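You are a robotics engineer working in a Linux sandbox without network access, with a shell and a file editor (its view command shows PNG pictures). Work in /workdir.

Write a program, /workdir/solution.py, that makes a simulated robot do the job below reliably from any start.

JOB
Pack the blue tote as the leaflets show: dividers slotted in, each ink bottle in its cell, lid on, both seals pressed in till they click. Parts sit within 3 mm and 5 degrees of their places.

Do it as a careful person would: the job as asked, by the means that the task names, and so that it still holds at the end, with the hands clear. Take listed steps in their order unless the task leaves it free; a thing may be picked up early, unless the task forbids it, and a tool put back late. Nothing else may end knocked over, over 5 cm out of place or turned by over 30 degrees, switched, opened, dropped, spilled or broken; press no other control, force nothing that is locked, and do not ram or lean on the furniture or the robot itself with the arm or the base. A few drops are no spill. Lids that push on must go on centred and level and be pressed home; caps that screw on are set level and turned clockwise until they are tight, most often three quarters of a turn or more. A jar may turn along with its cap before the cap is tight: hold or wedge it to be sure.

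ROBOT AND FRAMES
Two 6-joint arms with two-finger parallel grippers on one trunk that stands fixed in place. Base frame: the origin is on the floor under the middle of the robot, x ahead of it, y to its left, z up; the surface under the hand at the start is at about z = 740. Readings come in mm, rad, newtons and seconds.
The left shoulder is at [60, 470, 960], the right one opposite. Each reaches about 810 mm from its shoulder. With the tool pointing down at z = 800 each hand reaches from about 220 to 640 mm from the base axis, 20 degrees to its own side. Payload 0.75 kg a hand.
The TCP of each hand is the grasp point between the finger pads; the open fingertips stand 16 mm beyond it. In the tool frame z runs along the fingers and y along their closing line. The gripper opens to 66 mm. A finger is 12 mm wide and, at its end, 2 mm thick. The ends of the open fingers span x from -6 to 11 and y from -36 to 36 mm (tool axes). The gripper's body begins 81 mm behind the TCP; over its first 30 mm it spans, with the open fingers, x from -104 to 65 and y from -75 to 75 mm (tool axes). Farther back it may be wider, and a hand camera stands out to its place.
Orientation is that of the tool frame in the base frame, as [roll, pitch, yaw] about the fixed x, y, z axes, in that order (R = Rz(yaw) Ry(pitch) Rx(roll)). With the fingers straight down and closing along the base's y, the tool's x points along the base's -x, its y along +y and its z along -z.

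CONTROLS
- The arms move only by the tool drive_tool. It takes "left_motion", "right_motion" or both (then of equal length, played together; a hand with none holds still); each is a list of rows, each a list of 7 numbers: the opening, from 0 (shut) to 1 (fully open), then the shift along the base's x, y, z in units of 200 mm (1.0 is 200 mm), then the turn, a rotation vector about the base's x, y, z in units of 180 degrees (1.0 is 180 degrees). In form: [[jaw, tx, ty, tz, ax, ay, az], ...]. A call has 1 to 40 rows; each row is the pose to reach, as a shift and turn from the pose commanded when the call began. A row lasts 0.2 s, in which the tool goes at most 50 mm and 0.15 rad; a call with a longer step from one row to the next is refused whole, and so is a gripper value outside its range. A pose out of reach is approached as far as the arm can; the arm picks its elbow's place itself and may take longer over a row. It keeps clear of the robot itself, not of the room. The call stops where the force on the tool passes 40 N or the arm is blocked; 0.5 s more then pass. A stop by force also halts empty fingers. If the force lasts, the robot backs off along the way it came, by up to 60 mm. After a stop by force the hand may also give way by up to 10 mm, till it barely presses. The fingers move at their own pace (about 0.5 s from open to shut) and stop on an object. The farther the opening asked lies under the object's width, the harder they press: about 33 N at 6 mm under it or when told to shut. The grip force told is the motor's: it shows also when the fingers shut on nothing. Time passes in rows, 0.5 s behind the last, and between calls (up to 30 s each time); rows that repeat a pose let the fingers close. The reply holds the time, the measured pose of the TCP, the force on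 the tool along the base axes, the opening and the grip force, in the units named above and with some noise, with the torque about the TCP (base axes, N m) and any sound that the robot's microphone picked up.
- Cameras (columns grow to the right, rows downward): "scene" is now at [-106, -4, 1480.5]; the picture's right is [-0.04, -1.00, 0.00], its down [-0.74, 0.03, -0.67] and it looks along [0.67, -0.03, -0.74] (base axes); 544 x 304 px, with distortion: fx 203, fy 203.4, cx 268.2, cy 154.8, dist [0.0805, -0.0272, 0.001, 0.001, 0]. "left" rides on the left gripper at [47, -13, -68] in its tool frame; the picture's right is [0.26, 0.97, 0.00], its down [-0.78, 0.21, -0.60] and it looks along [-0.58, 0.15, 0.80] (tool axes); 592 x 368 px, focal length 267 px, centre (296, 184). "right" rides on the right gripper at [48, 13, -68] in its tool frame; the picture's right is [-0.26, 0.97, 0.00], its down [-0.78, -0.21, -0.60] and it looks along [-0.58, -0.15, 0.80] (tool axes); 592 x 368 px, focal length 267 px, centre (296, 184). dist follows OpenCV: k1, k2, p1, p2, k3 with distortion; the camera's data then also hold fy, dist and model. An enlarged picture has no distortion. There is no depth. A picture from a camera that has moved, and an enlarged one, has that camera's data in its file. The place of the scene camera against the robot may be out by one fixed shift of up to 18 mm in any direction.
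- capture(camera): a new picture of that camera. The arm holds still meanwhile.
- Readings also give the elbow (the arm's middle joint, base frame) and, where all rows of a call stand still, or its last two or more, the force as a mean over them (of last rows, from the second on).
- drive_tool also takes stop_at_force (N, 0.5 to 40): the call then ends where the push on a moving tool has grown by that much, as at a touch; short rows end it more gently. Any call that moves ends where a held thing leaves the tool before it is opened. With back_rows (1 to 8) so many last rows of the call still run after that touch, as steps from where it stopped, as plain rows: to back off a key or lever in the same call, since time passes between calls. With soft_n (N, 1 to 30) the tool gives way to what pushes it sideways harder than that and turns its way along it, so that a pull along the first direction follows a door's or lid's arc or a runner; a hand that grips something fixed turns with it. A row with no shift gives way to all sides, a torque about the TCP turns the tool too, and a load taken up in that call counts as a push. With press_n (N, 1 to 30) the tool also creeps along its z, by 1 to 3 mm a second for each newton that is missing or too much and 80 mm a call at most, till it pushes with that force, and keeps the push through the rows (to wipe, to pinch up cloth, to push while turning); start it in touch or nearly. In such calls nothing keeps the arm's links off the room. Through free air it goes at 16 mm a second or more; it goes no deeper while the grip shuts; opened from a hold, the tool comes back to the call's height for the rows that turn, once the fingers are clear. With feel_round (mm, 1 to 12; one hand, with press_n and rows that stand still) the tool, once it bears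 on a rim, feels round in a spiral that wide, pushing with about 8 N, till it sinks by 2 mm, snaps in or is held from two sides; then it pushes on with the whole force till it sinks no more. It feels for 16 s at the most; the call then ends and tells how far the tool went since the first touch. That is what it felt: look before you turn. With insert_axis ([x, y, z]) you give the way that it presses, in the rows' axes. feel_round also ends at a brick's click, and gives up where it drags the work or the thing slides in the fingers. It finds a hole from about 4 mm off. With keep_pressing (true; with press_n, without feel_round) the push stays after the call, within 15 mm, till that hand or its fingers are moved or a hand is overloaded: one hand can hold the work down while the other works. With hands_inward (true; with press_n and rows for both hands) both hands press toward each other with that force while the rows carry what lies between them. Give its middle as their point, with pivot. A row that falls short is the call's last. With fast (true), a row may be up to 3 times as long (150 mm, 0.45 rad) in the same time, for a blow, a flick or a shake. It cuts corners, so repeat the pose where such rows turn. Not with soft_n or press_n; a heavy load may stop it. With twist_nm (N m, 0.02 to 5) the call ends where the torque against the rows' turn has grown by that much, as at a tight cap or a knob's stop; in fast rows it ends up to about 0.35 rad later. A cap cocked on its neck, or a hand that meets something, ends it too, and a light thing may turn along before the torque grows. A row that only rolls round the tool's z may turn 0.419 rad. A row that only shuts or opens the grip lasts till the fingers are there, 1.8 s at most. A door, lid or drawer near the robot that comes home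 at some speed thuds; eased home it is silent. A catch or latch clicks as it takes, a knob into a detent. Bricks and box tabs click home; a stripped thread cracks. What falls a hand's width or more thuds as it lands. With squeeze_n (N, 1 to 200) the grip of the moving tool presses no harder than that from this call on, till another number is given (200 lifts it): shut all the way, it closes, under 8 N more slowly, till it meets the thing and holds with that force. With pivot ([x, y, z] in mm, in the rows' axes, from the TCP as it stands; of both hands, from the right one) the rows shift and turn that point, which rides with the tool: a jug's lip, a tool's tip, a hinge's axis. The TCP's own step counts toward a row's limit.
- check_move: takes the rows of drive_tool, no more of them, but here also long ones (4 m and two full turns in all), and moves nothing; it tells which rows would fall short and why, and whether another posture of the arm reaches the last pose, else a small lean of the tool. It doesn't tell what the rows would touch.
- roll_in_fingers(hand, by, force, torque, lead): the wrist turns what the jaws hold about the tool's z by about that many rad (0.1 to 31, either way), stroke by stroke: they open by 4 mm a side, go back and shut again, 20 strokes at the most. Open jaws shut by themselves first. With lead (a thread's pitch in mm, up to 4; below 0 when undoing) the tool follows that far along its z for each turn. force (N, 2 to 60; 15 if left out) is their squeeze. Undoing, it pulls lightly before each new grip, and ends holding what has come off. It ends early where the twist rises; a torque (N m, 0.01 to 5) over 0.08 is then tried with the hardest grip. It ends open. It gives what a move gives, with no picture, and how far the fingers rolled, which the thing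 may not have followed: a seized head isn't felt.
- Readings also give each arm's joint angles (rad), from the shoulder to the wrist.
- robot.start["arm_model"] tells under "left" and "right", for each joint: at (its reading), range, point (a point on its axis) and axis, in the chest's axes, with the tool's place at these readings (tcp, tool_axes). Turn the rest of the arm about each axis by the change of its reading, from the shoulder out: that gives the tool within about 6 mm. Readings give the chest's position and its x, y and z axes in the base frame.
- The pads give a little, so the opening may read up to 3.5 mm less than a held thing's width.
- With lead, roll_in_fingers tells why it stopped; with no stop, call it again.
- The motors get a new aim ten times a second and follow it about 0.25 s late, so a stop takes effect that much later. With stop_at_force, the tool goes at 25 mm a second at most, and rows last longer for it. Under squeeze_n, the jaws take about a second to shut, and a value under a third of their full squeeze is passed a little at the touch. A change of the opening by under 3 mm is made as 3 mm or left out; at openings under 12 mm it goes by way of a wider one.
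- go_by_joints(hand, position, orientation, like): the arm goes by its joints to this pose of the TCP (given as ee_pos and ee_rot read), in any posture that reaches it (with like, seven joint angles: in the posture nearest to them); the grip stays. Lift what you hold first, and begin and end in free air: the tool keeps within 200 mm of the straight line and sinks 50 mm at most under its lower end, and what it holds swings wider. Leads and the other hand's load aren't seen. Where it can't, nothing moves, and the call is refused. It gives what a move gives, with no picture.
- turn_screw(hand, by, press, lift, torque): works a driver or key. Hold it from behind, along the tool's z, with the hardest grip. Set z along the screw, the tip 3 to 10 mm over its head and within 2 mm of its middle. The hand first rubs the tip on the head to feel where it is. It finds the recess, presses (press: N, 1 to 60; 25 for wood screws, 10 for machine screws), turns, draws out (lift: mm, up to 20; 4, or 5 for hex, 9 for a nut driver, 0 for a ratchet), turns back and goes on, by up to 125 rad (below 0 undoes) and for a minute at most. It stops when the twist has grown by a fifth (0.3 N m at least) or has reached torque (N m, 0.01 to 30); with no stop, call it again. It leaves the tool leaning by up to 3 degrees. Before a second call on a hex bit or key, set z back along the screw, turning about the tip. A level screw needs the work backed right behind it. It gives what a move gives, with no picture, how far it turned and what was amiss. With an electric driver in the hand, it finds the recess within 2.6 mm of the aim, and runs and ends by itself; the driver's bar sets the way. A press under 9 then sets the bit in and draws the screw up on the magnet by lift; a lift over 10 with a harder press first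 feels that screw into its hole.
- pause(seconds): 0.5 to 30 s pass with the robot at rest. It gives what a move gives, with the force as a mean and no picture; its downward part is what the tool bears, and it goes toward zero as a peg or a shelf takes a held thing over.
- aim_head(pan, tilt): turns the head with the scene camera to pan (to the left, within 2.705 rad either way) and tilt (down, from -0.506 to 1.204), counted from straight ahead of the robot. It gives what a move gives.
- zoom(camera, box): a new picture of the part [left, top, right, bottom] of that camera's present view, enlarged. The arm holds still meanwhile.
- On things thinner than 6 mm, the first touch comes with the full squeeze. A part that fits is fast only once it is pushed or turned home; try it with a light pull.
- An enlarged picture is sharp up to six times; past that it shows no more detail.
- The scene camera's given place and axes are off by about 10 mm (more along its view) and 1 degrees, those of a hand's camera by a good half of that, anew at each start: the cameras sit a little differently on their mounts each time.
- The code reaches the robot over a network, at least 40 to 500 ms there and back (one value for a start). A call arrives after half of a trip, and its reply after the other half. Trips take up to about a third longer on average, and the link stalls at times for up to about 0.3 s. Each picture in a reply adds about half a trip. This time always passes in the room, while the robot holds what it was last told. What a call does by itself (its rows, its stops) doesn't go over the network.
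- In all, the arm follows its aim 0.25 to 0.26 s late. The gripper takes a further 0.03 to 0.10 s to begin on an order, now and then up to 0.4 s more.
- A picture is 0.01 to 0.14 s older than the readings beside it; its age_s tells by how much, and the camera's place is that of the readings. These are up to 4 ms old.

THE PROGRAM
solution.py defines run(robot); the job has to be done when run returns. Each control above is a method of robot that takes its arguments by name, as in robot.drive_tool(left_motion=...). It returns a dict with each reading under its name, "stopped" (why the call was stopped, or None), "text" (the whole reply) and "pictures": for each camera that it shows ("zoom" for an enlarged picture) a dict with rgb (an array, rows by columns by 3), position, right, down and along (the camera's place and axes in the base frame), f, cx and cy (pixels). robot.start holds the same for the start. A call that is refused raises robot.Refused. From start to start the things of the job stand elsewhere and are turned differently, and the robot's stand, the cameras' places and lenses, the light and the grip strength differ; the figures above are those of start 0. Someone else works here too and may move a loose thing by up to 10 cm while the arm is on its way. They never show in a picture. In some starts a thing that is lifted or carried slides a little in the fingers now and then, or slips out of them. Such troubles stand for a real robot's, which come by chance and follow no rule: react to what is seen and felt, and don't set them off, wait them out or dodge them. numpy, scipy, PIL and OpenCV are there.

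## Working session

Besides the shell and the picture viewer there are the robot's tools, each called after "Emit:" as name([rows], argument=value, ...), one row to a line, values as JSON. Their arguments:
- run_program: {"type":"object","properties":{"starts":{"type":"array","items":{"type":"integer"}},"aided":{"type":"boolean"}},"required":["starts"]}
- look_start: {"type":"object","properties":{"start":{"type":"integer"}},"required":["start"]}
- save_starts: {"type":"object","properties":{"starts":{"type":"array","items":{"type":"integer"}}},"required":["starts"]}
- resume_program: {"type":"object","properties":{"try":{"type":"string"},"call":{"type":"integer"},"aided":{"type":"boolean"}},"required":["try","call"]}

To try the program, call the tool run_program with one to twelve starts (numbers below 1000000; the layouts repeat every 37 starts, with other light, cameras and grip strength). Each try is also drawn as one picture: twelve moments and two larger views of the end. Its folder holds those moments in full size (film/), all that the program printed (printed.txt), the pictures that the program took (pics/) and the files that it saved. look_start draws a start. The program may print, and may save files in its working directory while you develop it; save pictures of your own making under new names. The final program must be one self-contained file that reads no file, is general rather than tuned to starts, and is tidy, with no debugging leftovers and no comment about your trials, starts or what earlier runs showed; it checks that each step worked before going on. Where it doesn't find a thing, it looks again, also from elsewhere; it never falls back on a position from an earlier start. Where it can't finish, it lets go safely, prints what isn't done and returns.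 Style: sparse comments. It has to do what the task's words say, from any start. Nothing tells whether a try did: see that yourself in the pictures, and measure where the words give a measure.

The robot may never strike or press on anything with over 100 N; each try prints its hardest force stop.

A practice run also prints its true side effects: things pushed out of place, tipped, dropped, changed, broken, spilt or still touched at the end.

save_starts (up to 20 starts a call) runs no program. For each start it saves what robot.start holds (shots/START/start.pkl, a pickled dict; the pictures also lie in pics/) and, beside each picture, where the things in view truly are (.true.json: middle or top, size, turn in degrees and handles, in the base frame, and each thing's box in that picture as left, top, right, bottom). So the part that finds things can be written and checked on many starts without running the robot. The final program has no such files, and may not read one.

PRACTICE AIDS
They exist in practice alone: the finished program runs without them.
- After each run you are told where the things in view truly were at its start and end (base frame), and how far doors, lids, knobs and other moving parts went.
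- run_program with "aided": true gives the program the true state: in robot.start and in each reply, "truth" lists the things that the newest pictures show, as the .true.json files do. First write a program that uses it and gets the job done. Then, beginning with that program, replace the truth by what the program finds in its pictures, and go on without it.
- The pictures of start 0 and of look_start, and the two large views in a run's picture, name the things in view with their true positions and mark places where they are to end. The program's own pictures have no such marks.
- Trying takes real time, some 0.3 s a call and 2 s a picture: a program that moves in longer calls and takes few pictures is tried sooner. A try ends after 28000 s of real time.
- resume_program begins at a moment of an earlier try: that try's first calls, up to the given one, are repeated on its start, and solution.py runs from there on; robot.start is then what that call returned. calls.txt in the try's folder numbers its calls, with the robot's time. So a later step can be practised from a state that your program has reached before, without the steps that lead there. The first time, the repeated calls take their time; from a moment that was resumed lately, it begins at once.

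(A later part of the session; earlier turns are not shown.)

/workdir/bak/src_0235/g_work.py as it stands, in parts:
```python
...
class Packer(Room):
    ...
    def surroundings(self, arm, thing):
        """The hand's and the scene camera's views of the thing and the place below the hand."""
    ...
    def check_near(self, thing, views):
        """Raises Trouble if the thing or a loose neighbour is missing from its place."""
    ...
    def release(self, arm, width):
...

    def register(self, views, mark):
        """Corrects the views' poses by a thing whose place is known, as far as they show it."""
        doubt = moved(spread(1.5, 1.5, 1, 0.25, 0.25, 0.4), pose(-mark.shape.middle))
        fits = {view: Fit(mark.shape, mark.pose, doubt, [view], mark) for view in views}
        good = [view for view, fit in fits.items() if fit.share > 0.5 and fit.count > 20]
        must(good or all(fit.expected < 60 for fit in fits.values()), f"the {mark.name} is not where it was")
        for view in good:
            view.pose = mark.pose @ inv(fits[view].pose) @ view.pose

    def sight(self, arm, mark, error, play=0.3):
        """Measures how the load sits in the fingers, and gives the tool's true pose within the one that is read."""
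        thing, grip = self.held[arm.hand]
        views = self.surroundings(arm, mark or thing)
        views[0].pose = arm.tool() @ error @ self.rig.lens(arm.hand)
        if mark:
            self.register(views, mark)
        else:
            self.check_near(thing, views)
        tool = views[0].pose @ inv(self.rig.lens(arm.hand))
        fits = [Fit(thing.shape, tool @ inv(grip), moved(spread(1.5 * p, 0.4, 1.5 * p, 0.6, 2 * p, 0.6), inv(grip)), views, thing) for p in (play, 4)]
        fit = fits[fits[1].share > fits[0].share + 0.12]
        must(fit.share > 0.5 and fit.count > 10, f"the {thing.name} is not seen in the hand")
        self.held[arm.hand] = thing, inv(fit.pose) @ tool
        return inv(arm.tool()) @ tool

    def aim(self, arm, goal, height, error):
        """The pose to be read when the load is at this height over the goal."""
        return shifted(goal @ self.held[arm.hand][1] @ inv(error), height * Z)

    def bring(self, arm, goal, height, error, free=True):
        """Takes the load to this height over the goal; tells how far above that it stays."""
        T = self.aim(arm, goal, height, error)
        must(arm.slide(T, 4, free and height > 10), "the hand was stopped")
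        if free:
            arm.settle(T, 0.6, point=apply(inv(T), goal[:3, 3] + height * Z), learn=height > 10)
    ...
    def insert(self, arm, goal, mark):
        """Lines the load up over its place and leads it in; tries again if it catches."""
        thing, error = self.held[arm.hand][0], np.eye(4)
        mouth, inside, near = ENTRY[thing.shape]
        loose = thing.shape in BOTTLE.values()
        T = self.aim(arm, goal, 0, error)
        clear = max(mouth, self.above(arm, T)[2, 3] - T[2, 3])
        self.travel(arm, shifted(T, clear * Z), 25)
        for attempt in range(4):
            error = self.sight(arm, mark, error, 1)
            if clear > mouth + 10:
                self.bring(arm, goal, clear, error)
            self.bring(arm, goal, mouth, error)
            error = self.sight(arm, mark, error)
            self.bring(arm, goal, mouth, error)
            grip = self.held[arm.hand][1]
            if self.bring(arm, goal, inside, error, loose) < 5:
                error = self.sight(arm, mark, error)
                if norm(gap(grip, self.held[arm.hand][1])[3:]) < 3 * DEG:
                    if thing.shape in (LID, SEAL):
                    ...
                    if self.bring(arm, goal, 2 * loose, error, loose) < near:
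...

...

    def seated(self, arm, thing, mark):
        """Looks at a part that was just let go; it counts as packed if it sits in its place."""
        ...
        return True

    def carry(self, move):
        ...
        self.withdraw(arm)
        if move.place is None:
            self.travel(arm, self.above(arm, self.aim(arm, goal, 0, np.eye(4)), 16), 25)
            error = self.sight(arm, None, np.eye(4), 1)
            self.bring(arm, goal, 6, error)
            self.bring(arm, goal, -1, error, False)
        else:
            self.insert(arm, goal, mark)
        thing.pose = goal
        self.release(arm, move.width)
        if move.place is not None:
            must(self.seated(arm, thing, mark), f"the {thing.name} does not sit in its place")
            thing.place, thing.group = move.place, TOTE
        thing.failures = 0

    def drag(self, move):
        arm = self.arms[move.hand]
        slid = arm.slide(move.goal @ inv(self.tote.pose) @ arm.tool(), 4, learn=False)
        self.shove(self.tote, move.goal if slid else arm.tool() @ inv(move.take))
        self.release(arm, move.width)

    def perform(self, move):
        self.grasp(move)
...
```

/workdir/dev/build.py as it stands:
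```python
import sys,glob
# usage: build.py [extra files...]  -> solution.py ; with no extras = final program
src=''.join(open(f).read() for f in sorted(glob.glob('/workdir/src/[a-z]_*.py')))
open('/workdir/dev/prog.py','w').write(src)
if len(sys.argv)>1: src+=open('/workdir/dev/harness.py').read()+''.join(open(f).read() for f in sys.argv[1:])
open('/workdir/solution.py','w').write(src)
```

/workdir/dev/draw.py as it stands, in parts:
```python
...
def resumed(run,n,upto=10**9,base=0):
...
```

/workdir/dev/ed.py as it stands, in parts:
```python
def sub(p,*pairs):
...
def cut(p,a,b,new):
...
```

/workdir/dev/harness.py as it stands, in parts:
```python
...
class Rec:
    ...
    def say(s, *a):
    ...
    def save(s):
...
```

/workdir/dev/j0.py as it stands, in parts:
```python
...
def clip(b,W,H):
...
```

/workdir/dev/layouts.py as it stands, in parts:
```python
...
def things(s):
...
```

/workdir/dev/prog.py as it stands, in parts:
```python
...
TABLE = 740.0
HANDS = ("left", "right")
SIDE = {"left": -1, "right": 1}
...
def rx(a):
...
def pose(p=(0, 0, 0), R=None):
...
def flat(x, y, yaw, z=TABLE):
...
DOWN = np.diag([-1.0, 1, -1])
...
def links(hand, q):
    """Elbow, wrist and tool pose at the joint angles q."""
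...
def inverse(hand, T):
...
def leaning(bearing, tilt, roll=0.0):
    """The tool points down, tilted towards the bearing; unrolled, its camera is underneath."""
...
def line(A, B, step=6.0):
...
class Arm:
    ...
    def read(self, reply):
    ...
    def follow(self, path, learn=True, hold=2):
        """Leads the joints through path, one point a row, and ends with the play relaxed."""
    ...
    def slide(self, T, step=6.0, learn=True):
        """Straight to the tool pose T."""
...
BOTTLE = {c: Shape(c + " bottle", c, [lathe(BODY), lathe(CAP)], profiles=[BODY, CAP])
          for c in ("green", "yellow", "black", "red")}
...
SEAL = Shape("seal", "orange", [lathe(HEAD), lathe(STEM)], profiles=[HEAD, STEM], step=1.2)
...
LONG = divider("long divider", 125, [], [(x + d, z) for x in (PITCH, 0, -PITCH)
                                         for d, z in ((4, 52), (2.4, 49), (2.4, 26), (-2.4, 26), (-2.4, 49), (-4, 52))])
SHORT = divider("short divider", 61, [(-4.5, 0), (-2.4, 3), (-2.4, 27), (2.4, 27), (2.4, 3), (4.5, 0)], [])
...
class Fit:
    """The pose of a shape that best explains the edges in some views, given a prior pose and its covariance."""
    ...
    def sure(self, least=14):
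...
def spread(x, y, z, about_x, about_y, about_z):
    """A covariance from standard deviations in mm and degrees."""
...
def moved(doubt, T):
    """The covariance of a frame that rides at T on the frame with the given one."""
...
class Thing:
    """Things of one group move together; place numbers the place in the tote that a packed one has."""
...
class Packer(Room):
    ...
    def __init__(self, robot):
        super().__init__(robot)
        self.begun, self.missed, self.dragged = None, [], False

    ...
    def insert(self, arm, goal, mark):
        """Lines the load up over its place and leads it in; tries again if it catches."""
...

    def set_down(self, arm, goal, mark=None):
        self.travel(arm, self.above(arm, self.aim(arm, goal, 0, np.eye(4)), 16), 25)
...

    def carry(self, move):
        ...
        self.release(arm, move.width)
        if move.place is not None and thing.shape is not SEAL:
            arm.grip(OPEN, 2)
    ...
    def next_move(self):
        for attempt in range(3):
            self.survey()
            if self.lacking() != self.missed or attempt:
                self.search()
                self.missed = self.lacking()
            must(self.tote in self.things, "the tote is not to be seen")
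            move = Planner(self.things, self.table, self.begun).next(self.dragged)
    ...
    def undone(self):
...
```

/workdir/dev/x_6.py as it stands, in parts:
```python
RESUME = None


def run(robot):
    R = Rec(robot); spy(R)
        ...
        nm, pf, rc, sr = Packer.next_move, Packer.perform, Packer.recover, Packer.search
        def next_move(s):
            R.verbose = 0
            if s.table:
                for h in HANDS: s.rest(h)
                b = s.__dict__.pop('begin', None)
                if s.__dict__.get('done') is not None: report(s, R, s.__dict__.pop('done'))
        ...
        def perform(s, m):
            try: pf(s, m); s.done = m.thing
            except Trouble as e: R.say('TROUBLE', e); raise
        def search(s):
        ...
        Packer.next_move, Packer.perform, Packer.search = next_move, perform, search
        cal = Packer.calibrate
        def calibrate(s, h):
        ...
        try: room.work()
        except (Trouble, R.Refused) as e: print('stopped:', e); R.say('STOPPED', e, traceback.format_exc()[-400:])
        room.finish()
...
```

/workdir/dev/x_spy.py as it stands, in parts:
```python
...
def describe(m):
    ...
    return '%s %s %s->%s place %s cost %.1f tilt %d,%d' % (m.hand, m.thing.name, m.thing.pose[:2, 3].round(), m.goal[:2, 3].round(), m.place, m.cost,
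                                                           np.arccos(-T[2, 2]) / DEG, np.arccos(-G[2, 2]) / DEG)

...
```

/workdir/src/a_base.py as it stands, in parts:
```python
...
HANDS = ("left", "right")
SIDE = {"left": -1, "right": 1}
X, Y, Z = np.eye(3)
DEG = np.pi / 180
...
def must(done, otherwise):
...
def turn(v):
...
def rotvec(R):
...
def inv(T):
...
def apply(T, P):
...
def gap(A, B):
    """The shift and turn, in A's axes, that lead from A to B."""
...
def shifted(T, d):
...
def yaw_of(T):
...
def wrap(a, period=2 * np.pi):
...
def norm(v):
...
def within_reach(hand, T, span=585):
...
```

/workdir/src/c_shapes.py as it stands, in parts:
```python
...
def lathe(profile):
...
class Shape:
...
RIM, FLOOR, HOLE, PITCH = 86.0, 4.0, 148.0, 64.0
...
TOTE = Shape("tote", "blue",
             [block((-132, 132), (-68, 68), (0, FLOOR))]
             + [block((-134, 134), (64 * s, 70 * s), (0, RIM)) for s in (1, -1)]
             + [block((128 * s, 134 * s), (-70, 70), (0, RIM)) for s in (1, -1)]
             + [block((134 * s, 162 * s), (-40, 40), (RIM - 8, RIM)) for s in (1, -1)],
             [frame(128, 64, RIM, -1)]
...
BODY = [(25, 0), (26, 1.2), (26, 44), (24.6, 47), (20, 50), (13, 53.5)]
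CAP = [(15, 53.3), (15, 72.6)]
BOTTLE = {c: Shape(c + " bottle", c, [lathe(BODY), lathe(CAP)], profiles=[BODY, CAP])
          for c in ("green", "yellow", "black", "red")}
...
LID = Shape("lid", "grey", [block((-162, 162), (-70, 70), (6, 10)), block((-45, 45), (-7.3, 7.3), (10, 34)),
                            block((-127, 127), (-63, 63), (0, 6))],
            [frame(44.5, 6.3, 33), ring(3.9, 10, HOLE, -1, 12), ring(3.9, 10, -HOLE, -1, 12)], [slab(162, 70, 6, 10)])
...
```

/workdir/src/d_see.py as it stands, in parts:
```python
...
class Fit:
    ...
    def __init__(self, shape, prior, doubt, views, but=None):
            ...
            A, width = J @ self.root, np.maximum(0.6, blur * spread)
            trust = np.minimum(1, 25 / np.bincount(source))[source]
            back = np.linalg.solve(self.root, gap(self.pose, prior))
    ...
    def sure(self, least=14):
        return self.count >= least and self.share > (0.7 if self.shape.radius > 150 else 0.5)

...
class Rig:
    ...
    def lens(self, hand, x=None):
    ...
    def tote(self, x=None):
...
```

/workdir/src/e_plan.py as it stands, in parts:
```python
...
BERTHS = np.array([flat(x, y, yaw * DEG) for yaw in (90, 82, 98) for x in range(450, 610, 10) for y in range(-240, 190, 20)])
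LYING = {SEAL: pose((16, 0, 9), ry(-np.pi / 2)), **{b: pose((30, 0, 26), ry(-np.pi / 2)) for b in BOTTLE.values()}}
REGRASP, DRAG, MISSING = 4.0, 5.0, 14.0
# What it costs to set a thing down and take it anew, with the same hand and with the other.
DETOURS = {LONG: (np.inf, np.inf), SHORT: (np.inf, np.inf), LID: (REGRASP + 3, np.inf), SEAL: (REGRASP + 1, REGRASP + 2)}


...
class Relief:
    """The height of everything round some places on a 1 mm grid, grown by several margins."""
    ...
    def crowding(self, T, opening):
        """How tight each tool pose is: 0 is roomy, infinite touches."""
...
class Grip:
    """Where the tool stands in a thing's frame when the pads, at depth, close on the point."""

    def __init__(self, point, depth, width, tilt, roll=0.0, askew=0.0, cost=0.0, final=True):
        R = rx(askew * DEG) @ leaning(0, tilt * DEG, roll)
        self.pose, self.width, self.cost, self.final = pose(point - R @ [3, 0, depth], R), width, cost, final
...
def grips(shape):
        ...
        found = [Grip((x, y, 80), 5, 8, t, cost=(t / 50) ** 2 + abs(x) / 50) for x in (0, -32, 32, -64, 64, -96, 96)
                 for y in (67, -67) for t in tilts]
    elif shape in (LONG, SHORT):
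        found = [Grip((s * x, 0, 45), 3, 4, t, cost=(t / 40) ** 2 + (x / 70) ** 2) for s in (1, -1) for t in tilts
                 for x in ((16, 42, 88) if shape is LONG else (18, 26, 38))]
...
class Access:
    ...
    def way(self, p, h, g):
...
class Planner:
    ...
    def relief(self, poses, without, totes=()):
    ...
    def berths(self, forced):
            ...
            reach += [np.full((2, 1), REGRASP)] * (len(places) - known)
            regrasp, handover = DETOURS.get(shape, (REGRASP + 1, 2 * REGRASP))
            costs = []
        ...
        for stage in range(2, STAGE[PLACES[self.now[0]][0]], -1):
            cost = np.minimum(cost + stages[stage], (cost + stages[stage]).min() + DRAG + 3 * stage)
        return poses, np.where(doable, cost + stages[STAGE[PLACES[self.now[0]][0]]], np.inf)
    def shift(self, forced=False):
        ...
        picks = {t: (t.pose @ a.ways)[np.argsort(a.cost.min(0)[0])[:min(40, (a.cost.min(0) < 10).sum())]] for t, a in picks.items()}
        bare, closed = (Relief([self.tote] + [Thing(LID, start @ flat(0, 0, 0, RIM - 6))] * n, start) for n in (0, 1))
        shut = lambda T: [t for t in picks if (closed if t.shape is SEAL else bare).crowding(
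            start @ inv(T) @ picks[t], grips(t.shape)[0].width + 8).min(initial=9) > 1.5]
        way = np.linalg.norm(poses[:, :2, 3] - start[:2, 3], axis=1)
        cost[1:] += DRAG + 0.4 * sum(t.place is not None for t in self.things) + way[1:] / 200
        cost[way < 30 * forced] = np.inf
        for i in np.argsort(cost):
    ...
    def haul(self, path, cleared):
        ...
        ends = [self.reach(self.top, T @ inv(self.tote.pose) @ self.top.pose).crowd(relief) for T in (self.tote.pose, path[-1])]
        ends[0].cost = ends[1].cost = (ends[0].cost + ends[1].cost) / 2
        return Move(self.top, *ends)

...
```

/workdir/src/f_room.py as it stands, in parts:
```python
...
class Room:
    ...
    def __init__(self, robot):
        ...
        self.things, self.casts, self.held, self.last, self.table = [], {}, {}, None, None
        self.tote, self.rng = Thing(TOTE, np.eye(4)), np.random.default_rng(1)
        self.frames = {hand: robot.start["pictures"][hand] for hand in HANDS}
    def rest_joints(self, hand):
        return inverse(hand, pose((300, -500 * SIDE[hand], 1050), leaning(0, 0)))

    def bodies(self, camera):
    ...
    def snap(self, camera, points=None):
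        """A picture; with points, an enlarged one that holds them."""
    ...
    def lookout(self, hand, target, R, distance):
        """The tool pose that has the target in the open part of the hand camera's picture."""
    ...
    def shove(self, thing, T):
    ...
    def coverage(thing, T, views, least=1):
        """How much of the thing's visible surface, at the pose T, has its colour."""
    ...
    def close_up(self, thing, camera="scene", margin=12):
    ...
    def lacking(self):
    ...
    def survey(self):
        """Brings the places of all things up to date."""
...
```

```bash
cd /workdir; f=runs/026_start122/log.txt; n=$(grep -n "TROUBLE the black" $f | head -1 | cut -d: -f1); sed -n "$((n-14)),$((n))p" $f | cut -c1-160; n=$(grep -n "TROUBLE the red bottle is not" $f | head -1 | cut -d: -f1); sed -n "$((n-12)),$((n))p" $f | cut -c1-160; n=$(grep -n "TROUBLE the hand does not" $f | head -1 | cut -d: -f1); sed -n "$((n-5)),$((n))p" $f | cut -c1-160
```

```text
   fit338 black  l+s n[64, 54] s0.76 d[ 0.8  0.2  0.5 -0.  -0.7  0. ] sd[0.1 0.  0.2 0.1 0.2 0.6]
   bring h58 miss[-0.6 -0.2 -0.5] F[-1.6  1.7 -2.9] true[30.8 34.1 99. ] tilt2
   bring h30 miss[-0.3  0.1  0.5] F[-3.1  0.3 -1.8] true[30.8 34.1 72. ] tilt2
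   fit339 tote l n[84] s0.98 d[ 0.1  0.   0.2 -0.  -0.   0. ] sd[0.3 0.2 0.3 0.2 0.1 0.1]
   fit340 tote s n[257] s1.00 d[ 0.2  0.2 -0.2 -0.  -0.   0.1] sd[0.2 0.5 0.5 0.1 0.1 0.1]
   fit341 black  l+s n[51, 38] s0.71 d[-0.2 -0.1 -0.3 -0.3  0.3  0. ] sd[0.1 0.1 0.2 0.2 0.2 0.6]
   fit342 black  l+s n[56, 40] s0.77 d[ 0.7  0.2  0.4  0.2 -0.9 -0. ] sd[0.1 0.1 0.2 0.2 0.3 0.6]
   bring h2 miss[ 0.   0.5 -0.1] F[-0.7  0.6 -1.1] true[31.8 34.2 44. ] tilt2
   grip 38.7
   grip 65.7
   fit343 tote l n[115] s0.94 d[ 0.7 -0.8 -0.2  0.1  0.  -0.2] sd[0.3 0.2 0.3 0.2 0.1 0.1]
   fit344 tote s n[258] s1.00 d[ 0.2  0.2 -0.3 -0.  -0.   0.1] sd[0.2 0.5 0.5 0.1 0.1 0.1]
   fit345 black  l+s n[57, 28] s0.77 d[ 0.3  2.6 -0.3 -0.9 -0.6 -0. ] sd[0.1 0.2 0.2 0.3 0.1 0.4]
   fit346 black  l+s n[59, 29] s0.79 d[ 0.3  2.5 -0.1 -1.5 -0.8  0. ] sd[0.1 0.2 0.2 0.4 0.2 2. ]
TROUBLE the black bottle does not sit in its place
   bring h90 miss[ 0.3 -0.5 -0.2] F[ 4.6 -4.  -0.8] true[-98.2 -32.4 130. ] tilt0
   bring h58 miss[ 0.1 -0.5  0.2] F[ 4.5 -4.7 -0.4] true[-98.2 -32.4  98. ] tilt0
   fit427 tote l n[47] s0.98 d[ 0.5  0.2  0.2  0.1  0.2 -0.2] sd[0.4 0.7 0.6 0.2 0.1 0.2]
   fit428 tote s n[233] s1.00 d[ 0.  -0.1 -0.  -0.  -0.   0. ] sd[0.2 0.6 0.6 0.1 0.2 0.1]
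   fit429 red bo l+s n[38, 37] s0.66 d[ 0.1 -0.3  0.1 -0.3 -0.1  0. ] sd[0.1 0.1 0.1 0.2 0.2 0.6]
   fit430 red bo l+s n[39, 39] s0.67 d[ 0.1 -0.3  0.1 -0.3 -0.2  0. ] sd[0.1 0.1 0.1 0.2 0.2 0.6]
   bring h58 miss[-0.3  0.3 -2.4] F[ 0.7 -0.9 -3.8] true[-97.3 -31.4  96. ] tilt0
   bring h30 miss[-0.3  0.2 -1. ] F[ 3.3 -3.1 -0.9] true[-97.3 -31.4  69. ] tilt0
   fit431 tote l n[41] s1.00 d[ 0.4 -0.   0.   0.   0.1 -0.1] sd[0.4 0.8 0.5 0.2 0.1 0.2]
   fit432 tote s n[188] s1.00 d[-0.  -0.1 -0.  -0.  -0.  -0. ] sd[0.2 0.6 0.6 0.2 0.2 0.2]
   fit433 red bo l+s n[32, 7] s0.44 d[ 0.4 -0.2  0.1 -0.6 -0.3 -0. ] sd[0.2 0.1 0.1 0.2 0.3 0.6]
   fit434 red bo l+s n[40, 7] s0.52 d[ 1.4 -0.4  0.5 -0.6 -1.8 -0. ] sd[0.2 0.1 0.1 0.2 0.4 0.6]
TROUBLE the red bottle is not seen in the hand
SEARCH ['black bottle'] -> []
MOVE right tote [533. 172.]->[ 550. -220.] place None cost 3.4 tilt 45,45 cpu 10 lacking []
   fit563 tote s n[338] s1.00 d[ 0. -0. -0.  0. -0.  0.] sd[0.2 0.5 0.4 0.1 0.1 0.1]
   fit564 tote r n[61] s0.88 d[-0.3  0.5 -0.7 -0.1 -0.1 -0. ] sd[0.1 0.2 0.5 0.1 0.1 0.1]
   grip 21.6
TROUBLE the hand does not get round the tote
```

```bash
cd /workdir; d=runs/026_start122/fits; python dev/mont.py dev/m.png 2 0.75 $d/341_0.jpg $d/341_1.jpg $d/345_0.jpg $d/433_0.jpg $d/429_0.jpg $d/429_1.jpg
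```

```text
(no output)
```

View /workdir/dev/m.png

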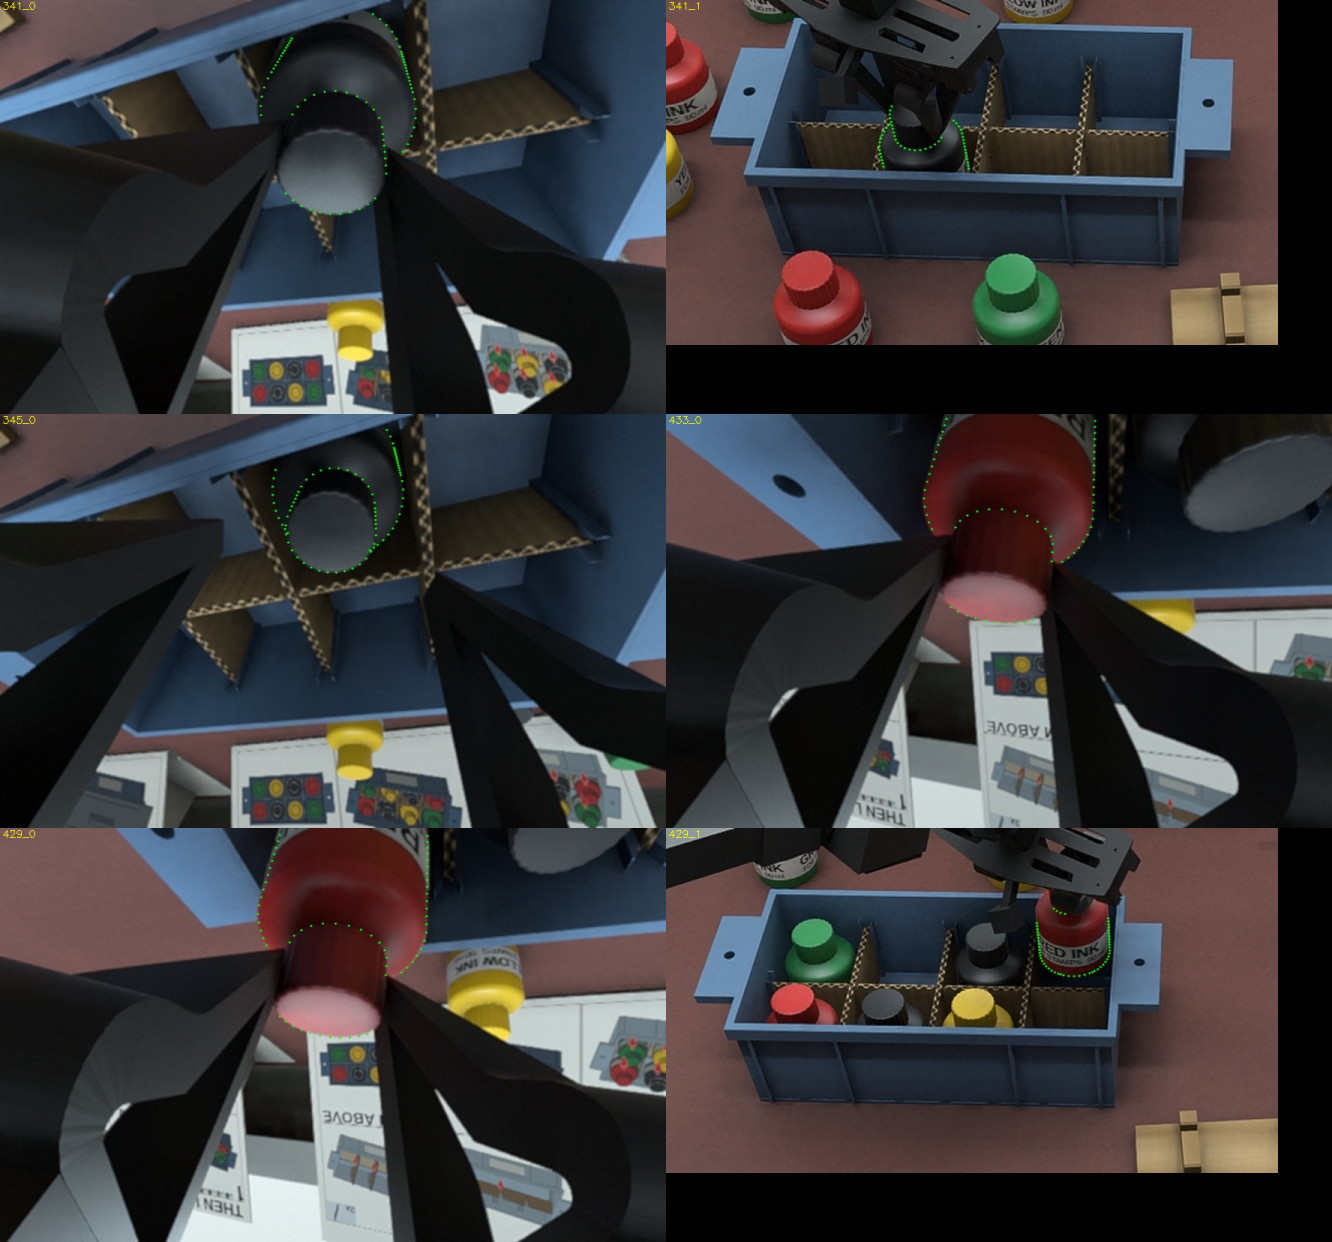

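```bash
cd /workdir; rm -rf bak/v7; mkdir -p bak/v7; cp src/*.py bak/v7/; cd dev; cat ed.py; cat > /tmp/e1.py <<'EOF'
import sys; sys.path.insert(0,'/workdir/dev')
from ed import *
sub('src/c_shapes.py',
 ('Shape(c + " bottle", c, [lathe(BODY), lathe(CAP)], profiles=[BODY, CAP])', 'Shape(c + " bottle", c, [lathe(BODY), lathe(CAP)], profiles=[BODY, CAP])'))
sub('src/d_see.py',
 ('trust = np.minimum(1, 25 / np.bincount(source))[source]', 'trust = np.minimum(1, 25 / np.bincount(source)[source])'),
 ('self.share > (0.7 if self.shape.radius > 150 else 0.5)', 'self.share > (0.7 if self.shape in (TOTE, LID) else 0.5)'))
sub('src/f_room.py',
 ('''        return inverse(hand, pose((300, -500 * SIDE[hand], 1050), leaning(0, 0)))
''','''        """At rest a hand keeps out of the way, and its camera watches the tote from the side."""
        x, y = np.clip(self.tote.pose[:2, 3], (460, -300), (620, 300))
        across = max(380, 350 + SIDE[hand] * y)
        R = rx(SIDE[hand] * np.arctan2(across, 340)) @ DOWN
        return inverse(hand, self.lookout(hand, (x, y, TABLE + RIM), R, 1.05 * np.hypot(across, 340)))
'''),
 ('Thing(TOTE, np.eye(4)), np.random', 'Thing(TOTE, flat(520, 0, 0)), np.random'))
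EOF
python /tmp/e1.py; cd ..; python dev/build.py; cat > /tmp/t1.py <<'EOF'
import sys; sys.path.insert(0,'/workdir/dev')
from draw import *
R,room=resumed('026_start121',400)
for x in (460,620):
  for y in (-300,-100,0,150,300):
    room.tote.pose=flat(x,y,np.pi/2)
    for h in HANDS[:1]:
        q=room.rest_joints(h); e,w,T=links(h,q); print(x,y,q,T[:3,3].round(),w.round(),e.round(),(T@room.rig.lens(h))[:3,3].round())
EOF
python /tmp/t1.py
```

```text
def sub(p,*pairs):
    p='/workdir/'+p; s=open(p).read()
    for a,b in pairs:
        assert s.count(a)>=1,(p,a); s=s.replace(a,b)
    open(p,'w').write(s)
def cut(p,a,b,new):
    p='/workdir/'+p; s=open(p).read(); i=s.index(a); j=s.index(b,i) if b else len(s); open(p,'w').write(s[:i]+new+s[j:])
460 -300 [ 0.14 -0.48  1.98  1.08  1.47  0.12] [ 273.  262. 1181.] [ 273.  439. 1273.] [ -23.  482. 1254.] [ 225.  318. 1221.]
460 -100 [ 0.15 -0.29  1.83  0.92  1.47  0.12] [ 328.  271. 1155.] [ 328.  430. 1275.] [  31.  474. 1265.] [ 279.  319. 1203.]
460 0 [ 0.06 -0.24  1.77  0.84  1.56  0.07] [ 345.  305. 1145.] [ 345.  454. 1278.] [  46.  471. 1266.] [ 296.  349. 1197.]
460 150 [-0.44 -0.15  1.68  0.8   1.92 -0.27] [ 345.  455. 1145.] [ 345.  604. 1278.] [  74.  476. 1266.] [ 296.  499. 1197.]
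460 300 [-0.78  0.15  1.32  0.71  2.2  -0.51] [ 345.  605. 1145.] [ 345.  754. 1278.] [ 134.  543. 1248.] [ 296.  649. 1197.]
620 -300 [0.08 0.05 1.47 1.08 1.52 0.09] [ 433.  262. 1181.] [ 433.  439. 1273.] [ 135.  464. 1257.] [ 385.  318. 1221.]
620 -100 [0.09 0.25 1.19 0.92 1.58 0.16] [ 488.  271. 1155.] [ 488.  430. 1275.] [ 191.  458. 1236.] [ 439.  319. 1203.]
620 0 [0.04 0.31 1.09 0.84 1.66 0.15] [ 505.  305. 1145.] [ 505.  454. 1278.] [ 210.  465. 1227.] [ 456.  349. 1197.]
620 150 [-0.29  0.4   0.95  0.87  1.93 -0.03] [ 505.  455. 1145.] [ 505.  604. 1278.] [ 224.  520. 1213.] [ 456.  499. 1197.]Traceback (most recent call last):
  File "/tmp/t1.py", line 8, in <module>
    q=room.rest_joints(h); e,w,T=links(h,q); print(x,y,q,T[:3,3].round(),w.round(),e.round(),(T@room.rig.lens(h))[:3,3].round())
                                 ~~~~~^^^^^
  File "/workdir/dev/prog.py", line 126, in links
    base = rz(side * q[0])
                     ~^^^
TypeError: 'NoneType' object is not subscriptable
```

```bash
cd /workdir; cat > /tmp/e2.py <<'EOF'
import sys; sys.path.insert(0,'/workdir/dev')
from ed import *
sub('src/f_room.py',
 ('''(460, -300), (620, 300))
        across = max(380, 350 + SIDE[hand] * y)''','''(470, -240), (600, 240))
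        across = max(260, 370 + SIDE[hand] * y)'''))
cut('src/g_work.py','    def register(self','    def aim(self','''    def register(self, views, mark):
        """Corrects the views' poses by a thing whose place is known; gives those that show it."""
        fits = {}
        for view in views:
            doubt = moved(spread(1.5, 1.5, 1, 0.25, 0.25, 0.4), pose(-mark.shape.middle))
            if view.camera in HANDS:
                doubt += moved(spread(0.3, 0.3, 0.3, 0.2, 0.2, 0.2), inv(view.pose) @ mark.pose)
            fits[view] = Fit(mark.shape, mark.pose, doubt, [view], mark)
        good = [view for view, fit in fits.items() if fit.sure(20)]
        must(good or all(fit.expected < 60 for fit in fits.values()), f"the {mark.name} is not where it was")
        for view in good:
            view.pose = mark.pose @ inv(fits[view].pose) @ view.pose
        return good

    def sight(self, arm, mark, error, play, needed=True):
        """Measures how the load sits in the fingers, and gives the tool's true pose within the one that is read."""
        thing, grip = self.held[arm.hand]
        views = self.surroundings(arm, mark or thing)
        views[0].pose = arm.tool() @ error @ self.rig.lens(arm.hand)
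        if mark:
            both = np.vstack([apply(t.pose, t.shape.corners) for t in (thing, mark)])
            good = self.register(views + [self.snap(OTHER[arm.hand], both)], mark)
            views = views[:1] + [view for view in good if view is not views[0]]
        else:
            self.check_near(thing, views)
        tool = views[0].pose @ inv(self.rig.lens(arm.hand))
        fits = [Fit(thing.shape, tool @ inv(grip), moved(spread(1.5 * p, 0.4, 1.5 * p, 0.6, 2 * p, 0.6), inv(grip)), views, thing) for p in (play, 4)]
        fit = fits[fits[1].share > fits[0].share + 0.1]
        if fit.sure(10):
            self.held[arm.hand] = thing, inv(fit.pose) @ tool
        must(fit.sure(10) or not needed and arm.width > 0.6 * self.begun.width, f"the {thing.name} is not seen in the hand")
        return inv(arm.tool()) @ tool

''')
sub('src/g_work.py',
 ('''            error = self.sight(arm, mark, error)
            self.bring(arm, goal, mouth, error)''','''            error = self.sight(arm, mark, error, 0.6)
            self.bring(arm, goal, mouth, error)'''),
 ('''                error = self.sight(arm, mark, error)
                if norm''','''                error = self.sight(arm, mark, error, 0.4, False)
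                if norm'''))
cut('src/g_work.py','    def seated(self','    def set_down','''    def audit(self, things):
        """Checks from three sides that packed things sit in their places; those that do not count as loose again."""
        top = self.top()
        views = self.register([self.close_up(top, camera) for camera in ("scene",) + HANDS], top)
        for thing in things:
            T, middle = thing.pose, thing.shape.middle
            fits = [Fit(thing.shape, T, moved(spread(p, p, p, p / 2, p / 2, p / 3), pose(-middle)), views, thing) for p in (1.5, 6)]
            fit = fits[fits[1].share > fits[0].share + 0.1]
            miss = norm(apply(fit.pose, middle) - apply(T, middle))
            if fit.share > 0.5 and (miss > SLACK[thing.shape] or norm(gap(T, fit.pose)[3:5]) > 4 * DEG):
                thing.pose, thing.place, thing.group = fit.pose, None, None
                thing.failures += 1
            elif fit.share < 0.5 and self.coverage(thing, T, views) < 0.2:
                self.things.remove(thing)
            else:
                thing.failures = 0

''')
cut('src/g_work.py','        if move.place is not None and thing.shape is not SEAL:','    def perform','''        if move.place is None:
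            thing.failures = 0
        elif thing.shape not in (LID, SEAL):
            self.fresh = [t for t in self.things if t.place is not None] if self.undone()[0] is LID else [thing]

    def drag(self, move):
        """Pulls in stages, each time aiming ahead by as much as the tote has held the hand back."""
        arm, lead = self.arms[move.hand], np.zeros(3)
        goal = move.goal @ inv(move.thing.pose) @ arm.tool()
        for T in line(arm.tool(), goal, 30) + [goal] * 2:
            ahead = shifted(T @ pose(R=turn(lead[2] * T[2, :3])), np.r_[lead[:2], 0])
            slid = arm.slide(within_reach(arm.hand, ahead, 597), 4, learn=False)
            if not slid:
                break
            lag = np.r_[(T - arm.tool())[:2, 3], rotvec(T[:3, :3] @ arm.tool()[:3, :3].T)[2]]
            lead = np.clip(lead + 0.8 * lag, (-20, -20, -0.12), (20, 20, 0.12))
        arm.follow([arm.q] * 2, learn=False)
        self.shove(move.thing, move.goal if slid else arm.tool() @ inv(move.take))
        self.release(arm, move.width)

''')
sub('src/g_work.py',
 ('self.begun, self.missed, self.dragged = None, [], False','self.begun, self.missed, self.fresh, self.dragged = None, [], [], False'),
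 ('''            self.survey()
            if self.lacking() != self.missed''','''            self.survey()
            if self.fresh and self.tote in self.things:
                self.audit(self.fresh)
                self.fresh = []
            if self.lacking() != self.missed'''),
 ('''BOTTLE.values()}}


class Packer''','''BOTTLE.values()}}
SLACK = {LONG: 6, SHORT: 6, **{b: 2.3 for b in BOTTLE.values()}}


class Packer'''))
sub('src/a_base.py',('SIDE = {"left": -1, "right": 1}','SIDE, OTHER = {"left": -1, "right": 1}, {"left": "right", "right": "left"}'))
sub('src/e_plan.py',
 ('''roll=0.0, askew=0.0, cost=0.0, final=True):
        R = rx(askew * DEG) @ leaning(0, tilt * DEG, roll)''','''roll=0.0, askew=0.0, bearing=0.0, cost=0.0, final=True):
        R = rx(askew * DEG) @ leaning(bearing, tilt * DEG, roll)'''),
 ('''                 for y in (67, -67) for t in tilts]
''','''                 for y in (67, -67) for t in tilts]
        found += [Grip((x, 0, 82), 6, 34, t, bearing=np.pi / 2, cost=(t / 50) ** 2) for x in (145, -145) for t in tilts]
'''),
 ('regrasp, handover = DETOURS.get(shape, (REGRASP + 1, 2 * REGRASP))','regrasp, handover = DETOURS.get(shape, (REGRASP + 1, REGRASP + 2))'),
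 ('(cost + stages[stage]).min() + DRAG + 3 * stage)','(cost + stages[stage]).min() + DRAG + (0, 2, 24)[stage])'),
 ('''        cost[1:] += DRAG + 0.4 * sum(t.place is not None for t in self.things) + way[1:] / 200
''','''        cost[1:] += DRAG + sum(0.4 if t.shape in (LONG, SHORT) else 2 for t in self.things if t.place is not None) + way[1:] / 200
'''),
 ('''        bare, closed = (Relief([self.tote] + [Thing(LID, start @ flat(0, 0, 0, RIM - 6))] * n, start) for n in (0, 1))
        shut = lambda T: [t for t in picks if (closed if t.shape is SEAL else bare).crowding(
            start @ inv(T) @ picks[t], grips(t.shape)[0].width + 8).min(initial=9) > 1.5]
''','''        empty, bare, closed = (Relief([self.tote, Thing(LID, start @ flat(0, 0, 0, RIM - 6))][:n], start) for n in range(3))
        tight = lambda relief, t, T: relief.crowding(start @ inv(T) @ picks[t], grips(t.shape)[0].width + 8).min(initial=9)
        shut = lambda T: [t for t in picks if tight(closed if t.shape is SEAL else bare, t, T) > tight(empty, t, T) + 1.3]
'''),
 ('''        ends[0].cost = ends[1].cost = (ends[0].cost + ends[1].cost) / 2
''','''        lever = (self.top.pose @ ends[0].ways)[:, :3, 3] - self.tote.pose[:3, 3]
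        step, swing = (path[-1] - self.tote.pose)[:3, 3], 85 * wrap(yaw_of(path[-1]) - yaw_of(self.tote.pose))
        twist = np.abs(np.cross(lever, step)[:, 2] - 85 * swing) + 0.15 * np.maximum(0, -lever @ step)
        weight = 1 + 0.3 * sum(t.place is not None and t.shape in BOTTLE.values() for t in self.things)
        ends[0].cost = ends[1].cost = (ends[0].cost + ends[1].cost + (weight * twist / np.hypot(norm(step), swing) / 70) ** 2) / 2
'''))
sub('dev/x_spy.py',('np.arccos(-T[2, 2]) / DEG, np.arccos(-G[2, 2]) / DEG','np.arccos(min(1, -T[2, 2])) / DEG, np.arccos(min(1, -G[2, 2])) / DEG'))
EOF
python /tmp/e2.py; python dev/build.py; cat dev/offplan.py | head -30; (timeout 560 python dev/offplan2.py "range(0,19)" > /tmp/p1.txt 2>&1 &); timeout 560 python dev/offplan2.py "range(19,37)" > /tmp/p2.txt 2>&1; cat /tmp/p1.txt /tmp/p2.txt
```

```text
import sys,os,time; os.chdir('/workdir'); sys.path.insert(0,'dev')
from prog import *
from layouts import things
def world(s,rng):
    out=[]
    for t in things(s):
        n=t['name']; c=t['centre']; yaw=t['yaw']*DEG
        if 'blue' in n: out.append(Thing(TOTE,flat(c[0],c[1],wrap(yaw-np.pi/2,np.pi)+np.pi/2)))
        elif 'long' in n:
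            out.append(Thing(LONG,flat(c[0],c[1],yaw,748))); R=flat(c[0],c[1],wrap(yaw+np.pi/2,np.pi)-np.pi/2)@pose((0,-36,0))
            out+= [Thing(RACK,R),Thing(HOLDER,R@flat(198,0,np.pi/2,0))]
        elif 'short' in n: out.append(Thing(SHORT,flat(c[0],c[1],yaw,748)))
        elif 'bottle' in n: out.append(Thing(BOTTLE[n.split()[0]],flat(c[0],c[1],0)))
        elif 'lid' in n: out.append(Thing(LID,flat(c[0],c[1],yaw)))
        elif 'seal' in n: out.append(Thing(SEAL,flat(c[0],c[1],rng.uniform(0,7))@LYING[SEAL]))
    hold=[t for t in out if t.shape is HOLDER][0]
    if any(min(s.distance(apply(inv(hold.pose)@t.pose,t.shape.skin)).min() for s in HOLDER.solids)<10 for t in out if t is not hold): out.remove(hold)
    if sum(t.shape is SEAL for t in out)<2: out.append(Thing(SEAL,flat(300,-480,1)@LYING[SEAL]))
    return out
inl=np.zeros(MAP.shape[:2],np.uint8); inl[(MAP[...,0]>235)&(MAP[...,0]<760)&(np.abs(MAP[...,1])<680)]=1
TB=Table(2*cv2.distanceTransform(np.pad(inl,1),cv2.DIST_L2,3)[1:-1,1:-1],760)
if __name__=='__main__':
  for s in eval(sys.argv[1]):
    T=world(s,np.random.default_rng(s)); t0=time.time(); log=[]; worst=0
    for n in range(45):
        P=Planner(T,TB)
        if not P.todo: break
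        m=P.next()
        if m is None: log.append('STUCK %s'%[PLACES[k][1].name for k in P.now]); break
        t=m.thing; t.pose=m.goal; t.place=m.place; t.group=TOTE if t.place is not None or t.shape is TOTE else None
0 20 Rlo0 Rsh0 Rsh1 Rsh3 Lbl~ Lgr~ Lre~ T(510,80,82) Lbl0 Lye0 Lre0 Lgr1 Lbl1 Lre1 Lgr2 Lye2 Rli4 Rse1 Rse~ Lse1 14s
1 22 Rse~ T(540,-160,90) Rlo0 Rsh0 Rsh3 Rsh3 Lye~ T(520,0,90) Lbl0 Lye1 Lre1 Lgr1 Lbl2 Lye3 Lgr~ Rgr1 Lre~ Rre1 Rli2 Rse1 Rse~ Lse2 22s
2 19 T(530,80,82) Llo2 Lsh1 Lsh1 Lsh3 T(529,60,82) Lbl0 Lye0 Lre1 Lye1 Lgr1 Lbl1 Lre2 Lgr3 Rli~ Rli4 Rse1 Rse^ Lse1 7s
3 17 T(459,79,82) Llo1 Lsh0 Lsh0 Lsh1 Lbl0 Lre0 Lye0 Lgr0 Lye0 Lbl0 Lre1 Lgr1 Rli2 Rse1 Rse^ Lse1 5s
4 21 Rse~ T(550,-220,98) Rlo0 Rsh0 Rsh0 Rsh1 Lgr~ Rse~ T(520,39,82) Lbl0 Lye1 Lre1 Lgr1 Lbl1 Lye2 Lre3 Lgr3 Rli5 Rse1 Rse^ Lse1 17s
5 17 Rlo1 Rsh1 Rsh2 Lsh3 T(490,39,90) Lbl0 Lre0 Lye0 Lgr0 Lbl1 Lre2 Lye3 Lgr3 Rli2 Rse1 Rse^ Lse1 4s
6 17 T(460,20,90) Llo1 Lsh0 Rsh1 Lsh1 Lbl0 Lre0 Lye0 Lgr0 Lye1 Lbl1 Lre2 Lgr3 Rli1 Rse2 Rse^ Lse1 4s
7 15 Llo1 Lsh0 Lsh1 Lsh3 Lbl0 Lye0 Lre0 Lye0 Lgr1 Lbl2 Lre2 Lgr2 Rli5 Lse1 Rse3 4s
8 18 Rlo1 Rsh1 Rsh1 Rsh3 T(510,0,90) Lbl0 Lre1 Lye1 Lgr1 Lbl2 Rgr2 Lye3 Lre~ Rre2 Rli2 Rse1 Rse^ Lse2 6s
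9 18 T(590,-240,82) Rlo0 Rsh0 Rsh1 Rsh1 Rre0 Rgr1 Rye1 Rre1 T(480,0,98) Lbl0 Lgr1 Lbl1 Lye3 Rli1 Rse1 Rse~ Rse2 15s
10 20 Rlo0 Rsh0 Rsh0 Rsh1 Lye~ Lgr~ Lre~ T(509,80,82) Lbl0 Lye0 Lye0 Lre0 Lgr1 Lbl1 Lre1 Lgr2 Rli4 Rse1 Rse~ Lse1 109s
19 17 T(490,40,90) Llo1 Lsh0 Lsh1 Rsh2 Lbl0 Lre0 Lye0 Lgr0 Lye1 Lbl1 Lre2 Lgr3 Rli5 Rse1 Rse^ Lse1 11s
20 18 T(490,-59,82) Rlo5 Rsh0 Rsh1 Lsh3 T(510,59,82) Lbl0 Lre0 Lye0 Lye0 Lgr1 Lbl1 Lre2 Lgr2 Rli3 Rse2 Rse^ Lse1 14s
21 16 T(469,100,82) Llo0 Lsh0 Lsh0 Lsh1 Lbl0 Lre0 Lye0 Lgr0 Lye0 Lbl0 Lre1 Lgr1 Rli3 Rse1 Lse4 5s
22 17 T(460,19,98) Llo1 Lsh0 Rsh1 Lsh2 Lbl0 Lre0 Lye0 Lgr0 Lbl1 Lye1 Lre2 Lgr3 Rli1 Rse1 Rse~ Rse2 4s
23 18 T(470,100,90) Llo2 Lsh0 Lsh0 Lsh1 Lbl0 Lre0 Lye0 Lye0 Lgr0 Lbl0 Lgr1 Lre1 Rli4 Rse~ Rse1 Rse^ Lse1 7s
24 22 Rse~ T(510,-180,90) Rlo0 Rsh0 Rsh0 Rsh1 Lye~ Lgr~ T(530,60,82) Lbl0 Lye0 Lye1 Lre1 Lgr1 Lbl1 Lre2 Lgr2 Rli~ Rli4 Rse1 Rse^ Lse1 15s
25 20 T(540,-100,90) Rlo1 Rsh0 Rsh1 Rsh3 T(540,20,90) Lbl0 Lre1 Lye1 Lgr1 Lbl2 Lye4 Lgr~ Rgr2 Lre~ Rre3 Rli3 Rse1 Rse~ Lse1 8s
26 22 T(550,-180,90) Rlo1 Rsh0 Rsh3 Rsh4 T(540,-40,90) Lre2 Lbl2 Lgr3 Lye3 Lye~ Rye5 Lbl~ Rbl5 T(550,180,90) Lre1 Lgr2 T(540,-120,90) Rli1 Rse1 Rse~ Lse1 23s
27 20 T(520,120,82) Llo1 Lsh0 Lsh1 Lsh1 T(510,60,90) Lbl0 Lre0 Lye0 Lgr0 Lye1 Lre2 Lgr3 T(510,20,89) Lbl6 Rli2 Rse~ Rse1 Rse^ Lse1 9s
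28 20 Rlo0 Rsh0 Rsh0 Rsh1 Lye~ Lgr~ T(520,40,82) Lbl0 Lye1 Lgr1 Lye1 Lbl1 Rre2 Lgr3 Lre~ Lre1 Rli3 Rse2 Rse~ Lse1 14s
29 18 Rlo2 Rsh1 Rsh2 Lsh3 T(500,39,90) Lbl0 Lre0 Lye0 Lgr0 Lye1 Lre2 Lbl5 Lgr~ Rgr3 Rli2 Rse2 Rse~ Lse1 9s
30 19 T(520,-220,82) Rlo0 Rsh0 Rsh0 Rsh0 Lre~ Lse~ T(480,60,90) Lbl0 Lre0 Lye0 Lye0 Lgr0 Lbl0 Lre1 Lgr2 Rli2 Lse1 Rse2 19s
31 20 T(550,-180,90) Rlo1 Rsh0 Rsh3 Rsh4 T(550,20,90) Lbl1 Lre1 Lye1 Lgr2 Lbl2 Lye3 Lgr~ Rgr2 Lre~ Rre3 Rli5 Rse1 Rse~ Lse1 23s
32 18 T(460,80,90) Llo0 Lsh0 Lsh0 Lsh2 Lbl0 Lre0 Lye0 Lgr0 Lye0 Lbl0 Lre1 Lgr~ Lgr1 Rli2 Rse1 Rse^ Lse1 11s
33 19 T(540,-80,98) Rlo2 Rsh1 Rsh2 Rsh3 Rse~ T(500,40,82) Lbl0 Lye0 Lre0 Lgr1 Lye1 Lbl1 Lre2 Lgr2 Rli2 Rse1 Rse^ Lse1 21s
34 22 Rse~ T(490,-180,90) Rlo0 Rsh0 Rsh0 Rsh0 Lgr~ T(490,20,90) Lbl0 Lgr0 Lye1 Lre1 Rgr1 Lre2 Rbl~ Rbl1 Lye~ Rye0 Rli2 Rse1 Rse^ Lse1 24s
35 17 Llo2 Lsh1 Lsh3 Rsh5 T(500,60,90) Lbl0 Lye0 Lgr0 Lre1 Lbl1 Lre2 Lgr3 Lye3 Rli3 Rse1 Rse^ Lse1 8s
36 17 T(480,100,90) Llo2 Lsh0 Lsh0 Lsh1 Lbl0 Lre0 Lye0 Lgr0 Lye0 Lbl0 Lre1 Lgr2 Rli4 Rse3 Rse~ Lse1 7s
```

```bash
cd /workdir; cat /tmp/p1.txt | tail -n +12; cat > /tmp/e3.py <<'EOF'
import sys; sys.path.insert(0,'/workdir/dev')
from ed import *
sub('dev/x_6.py',
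 ("RESUME = None\n","RESUME = None\nMAXT = 3\nclass Abort(Exception): pass\n"),
 ("            R.verbose = 0\n","            R.verbose = 0\n            if tally[0] >= MAXT or tally[1] > 32: raise Abort()\n            tally[1] += 1\n"),
 ("        def next_move(s):","        tally = [0, 0]\n        def next_move(s):"),
 ("R.say('TROUBLE', e); raise","R.say('TROUBLE', e); tally[0] += 1; raise"),
 ("        cal = Packer.calibrate","""        au = Packer.audit
        def audit(s, things):
            R.verbose = 1; au(s, things); R.verbose = 0
            for t in things:
                if t.place is None or t not in s.things: R.say('TROUBLE audit', t.name, t in s.things); tally[0] += 0.5
        Packer.audit = audit
        cal = Packer.calibrate"""),
 ("        except (Trouble, R.Refused) as e: print","        except Abort: R.say('ABORT'); print('abort'); R.save(); return\n        except (Trouble, R.Refused) as e: print"))
EOF
python /tmp/e3.py; python dev/build.py dev/x_common.py dev/x_spy.py dev/x_6.py; grep -n "print(" src/*.py
```

```text
11 25 T(600,-240,82) Rlo1 Rsh0 Rsh1 Rsh2 Rgr4 Lye~ Rye0 Lbl~ Rbl0 Lbl~ Rbl0 Lre~ Rre1 Lgr~ Rgr1 Lre~ Rre2 Lye~ Rye0 Rli1 Rse~ Rse1 Rse^ Rse1 29s
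12 18 Rlo1 Rsh0 Rsh1 Rsh2 Lgr~ T(499,60,90) Lbl0 Lre0 Lye0 Lgr0 Lbl1 Lye1 Lre2 Lgr3 Rli4 Rse1 Rse~ Lse1 5s
13 19 Rlo0 Rsh0 Rsh0 Rsh1 Lye~ Lre~ T(510,39,82) Lbl0 Lye1 Lre1 Lye1 Lgr1 Lbl1 Lre2 Lgr3 Rli3 Rse2 Rse~ Lse1 7s
14 18 Rlo0 Rsh0 Rsh0 Rsh1 Lbl~ T(489,40,82) Lbl0 Lre0 Lye0 Lgr1 Lye1 Lbl1 Lre2 Lgr2 Rli1 Rse1 Rse^ Lse2 5s
15 18 Rlo0 Rsh0 Rsh0 Rsh0 Lye~ Lbl~ T(450,0,98) Lbl0 Lye0 Lre0 Lgr0 Rbl1 Lye1 Lre2 Lgr4 Rli1 Rse1 Rse3 7s
src/g_work.py:265:                print(f"trying again: {trouble}")
src/g_work.py:284:        print(f"stopped: {trouble}")
src/g_work.py:287:    print("not in place: " + ", ".join(shape.name for shape in undone) if undone else "the tote is packed and sealed")
```

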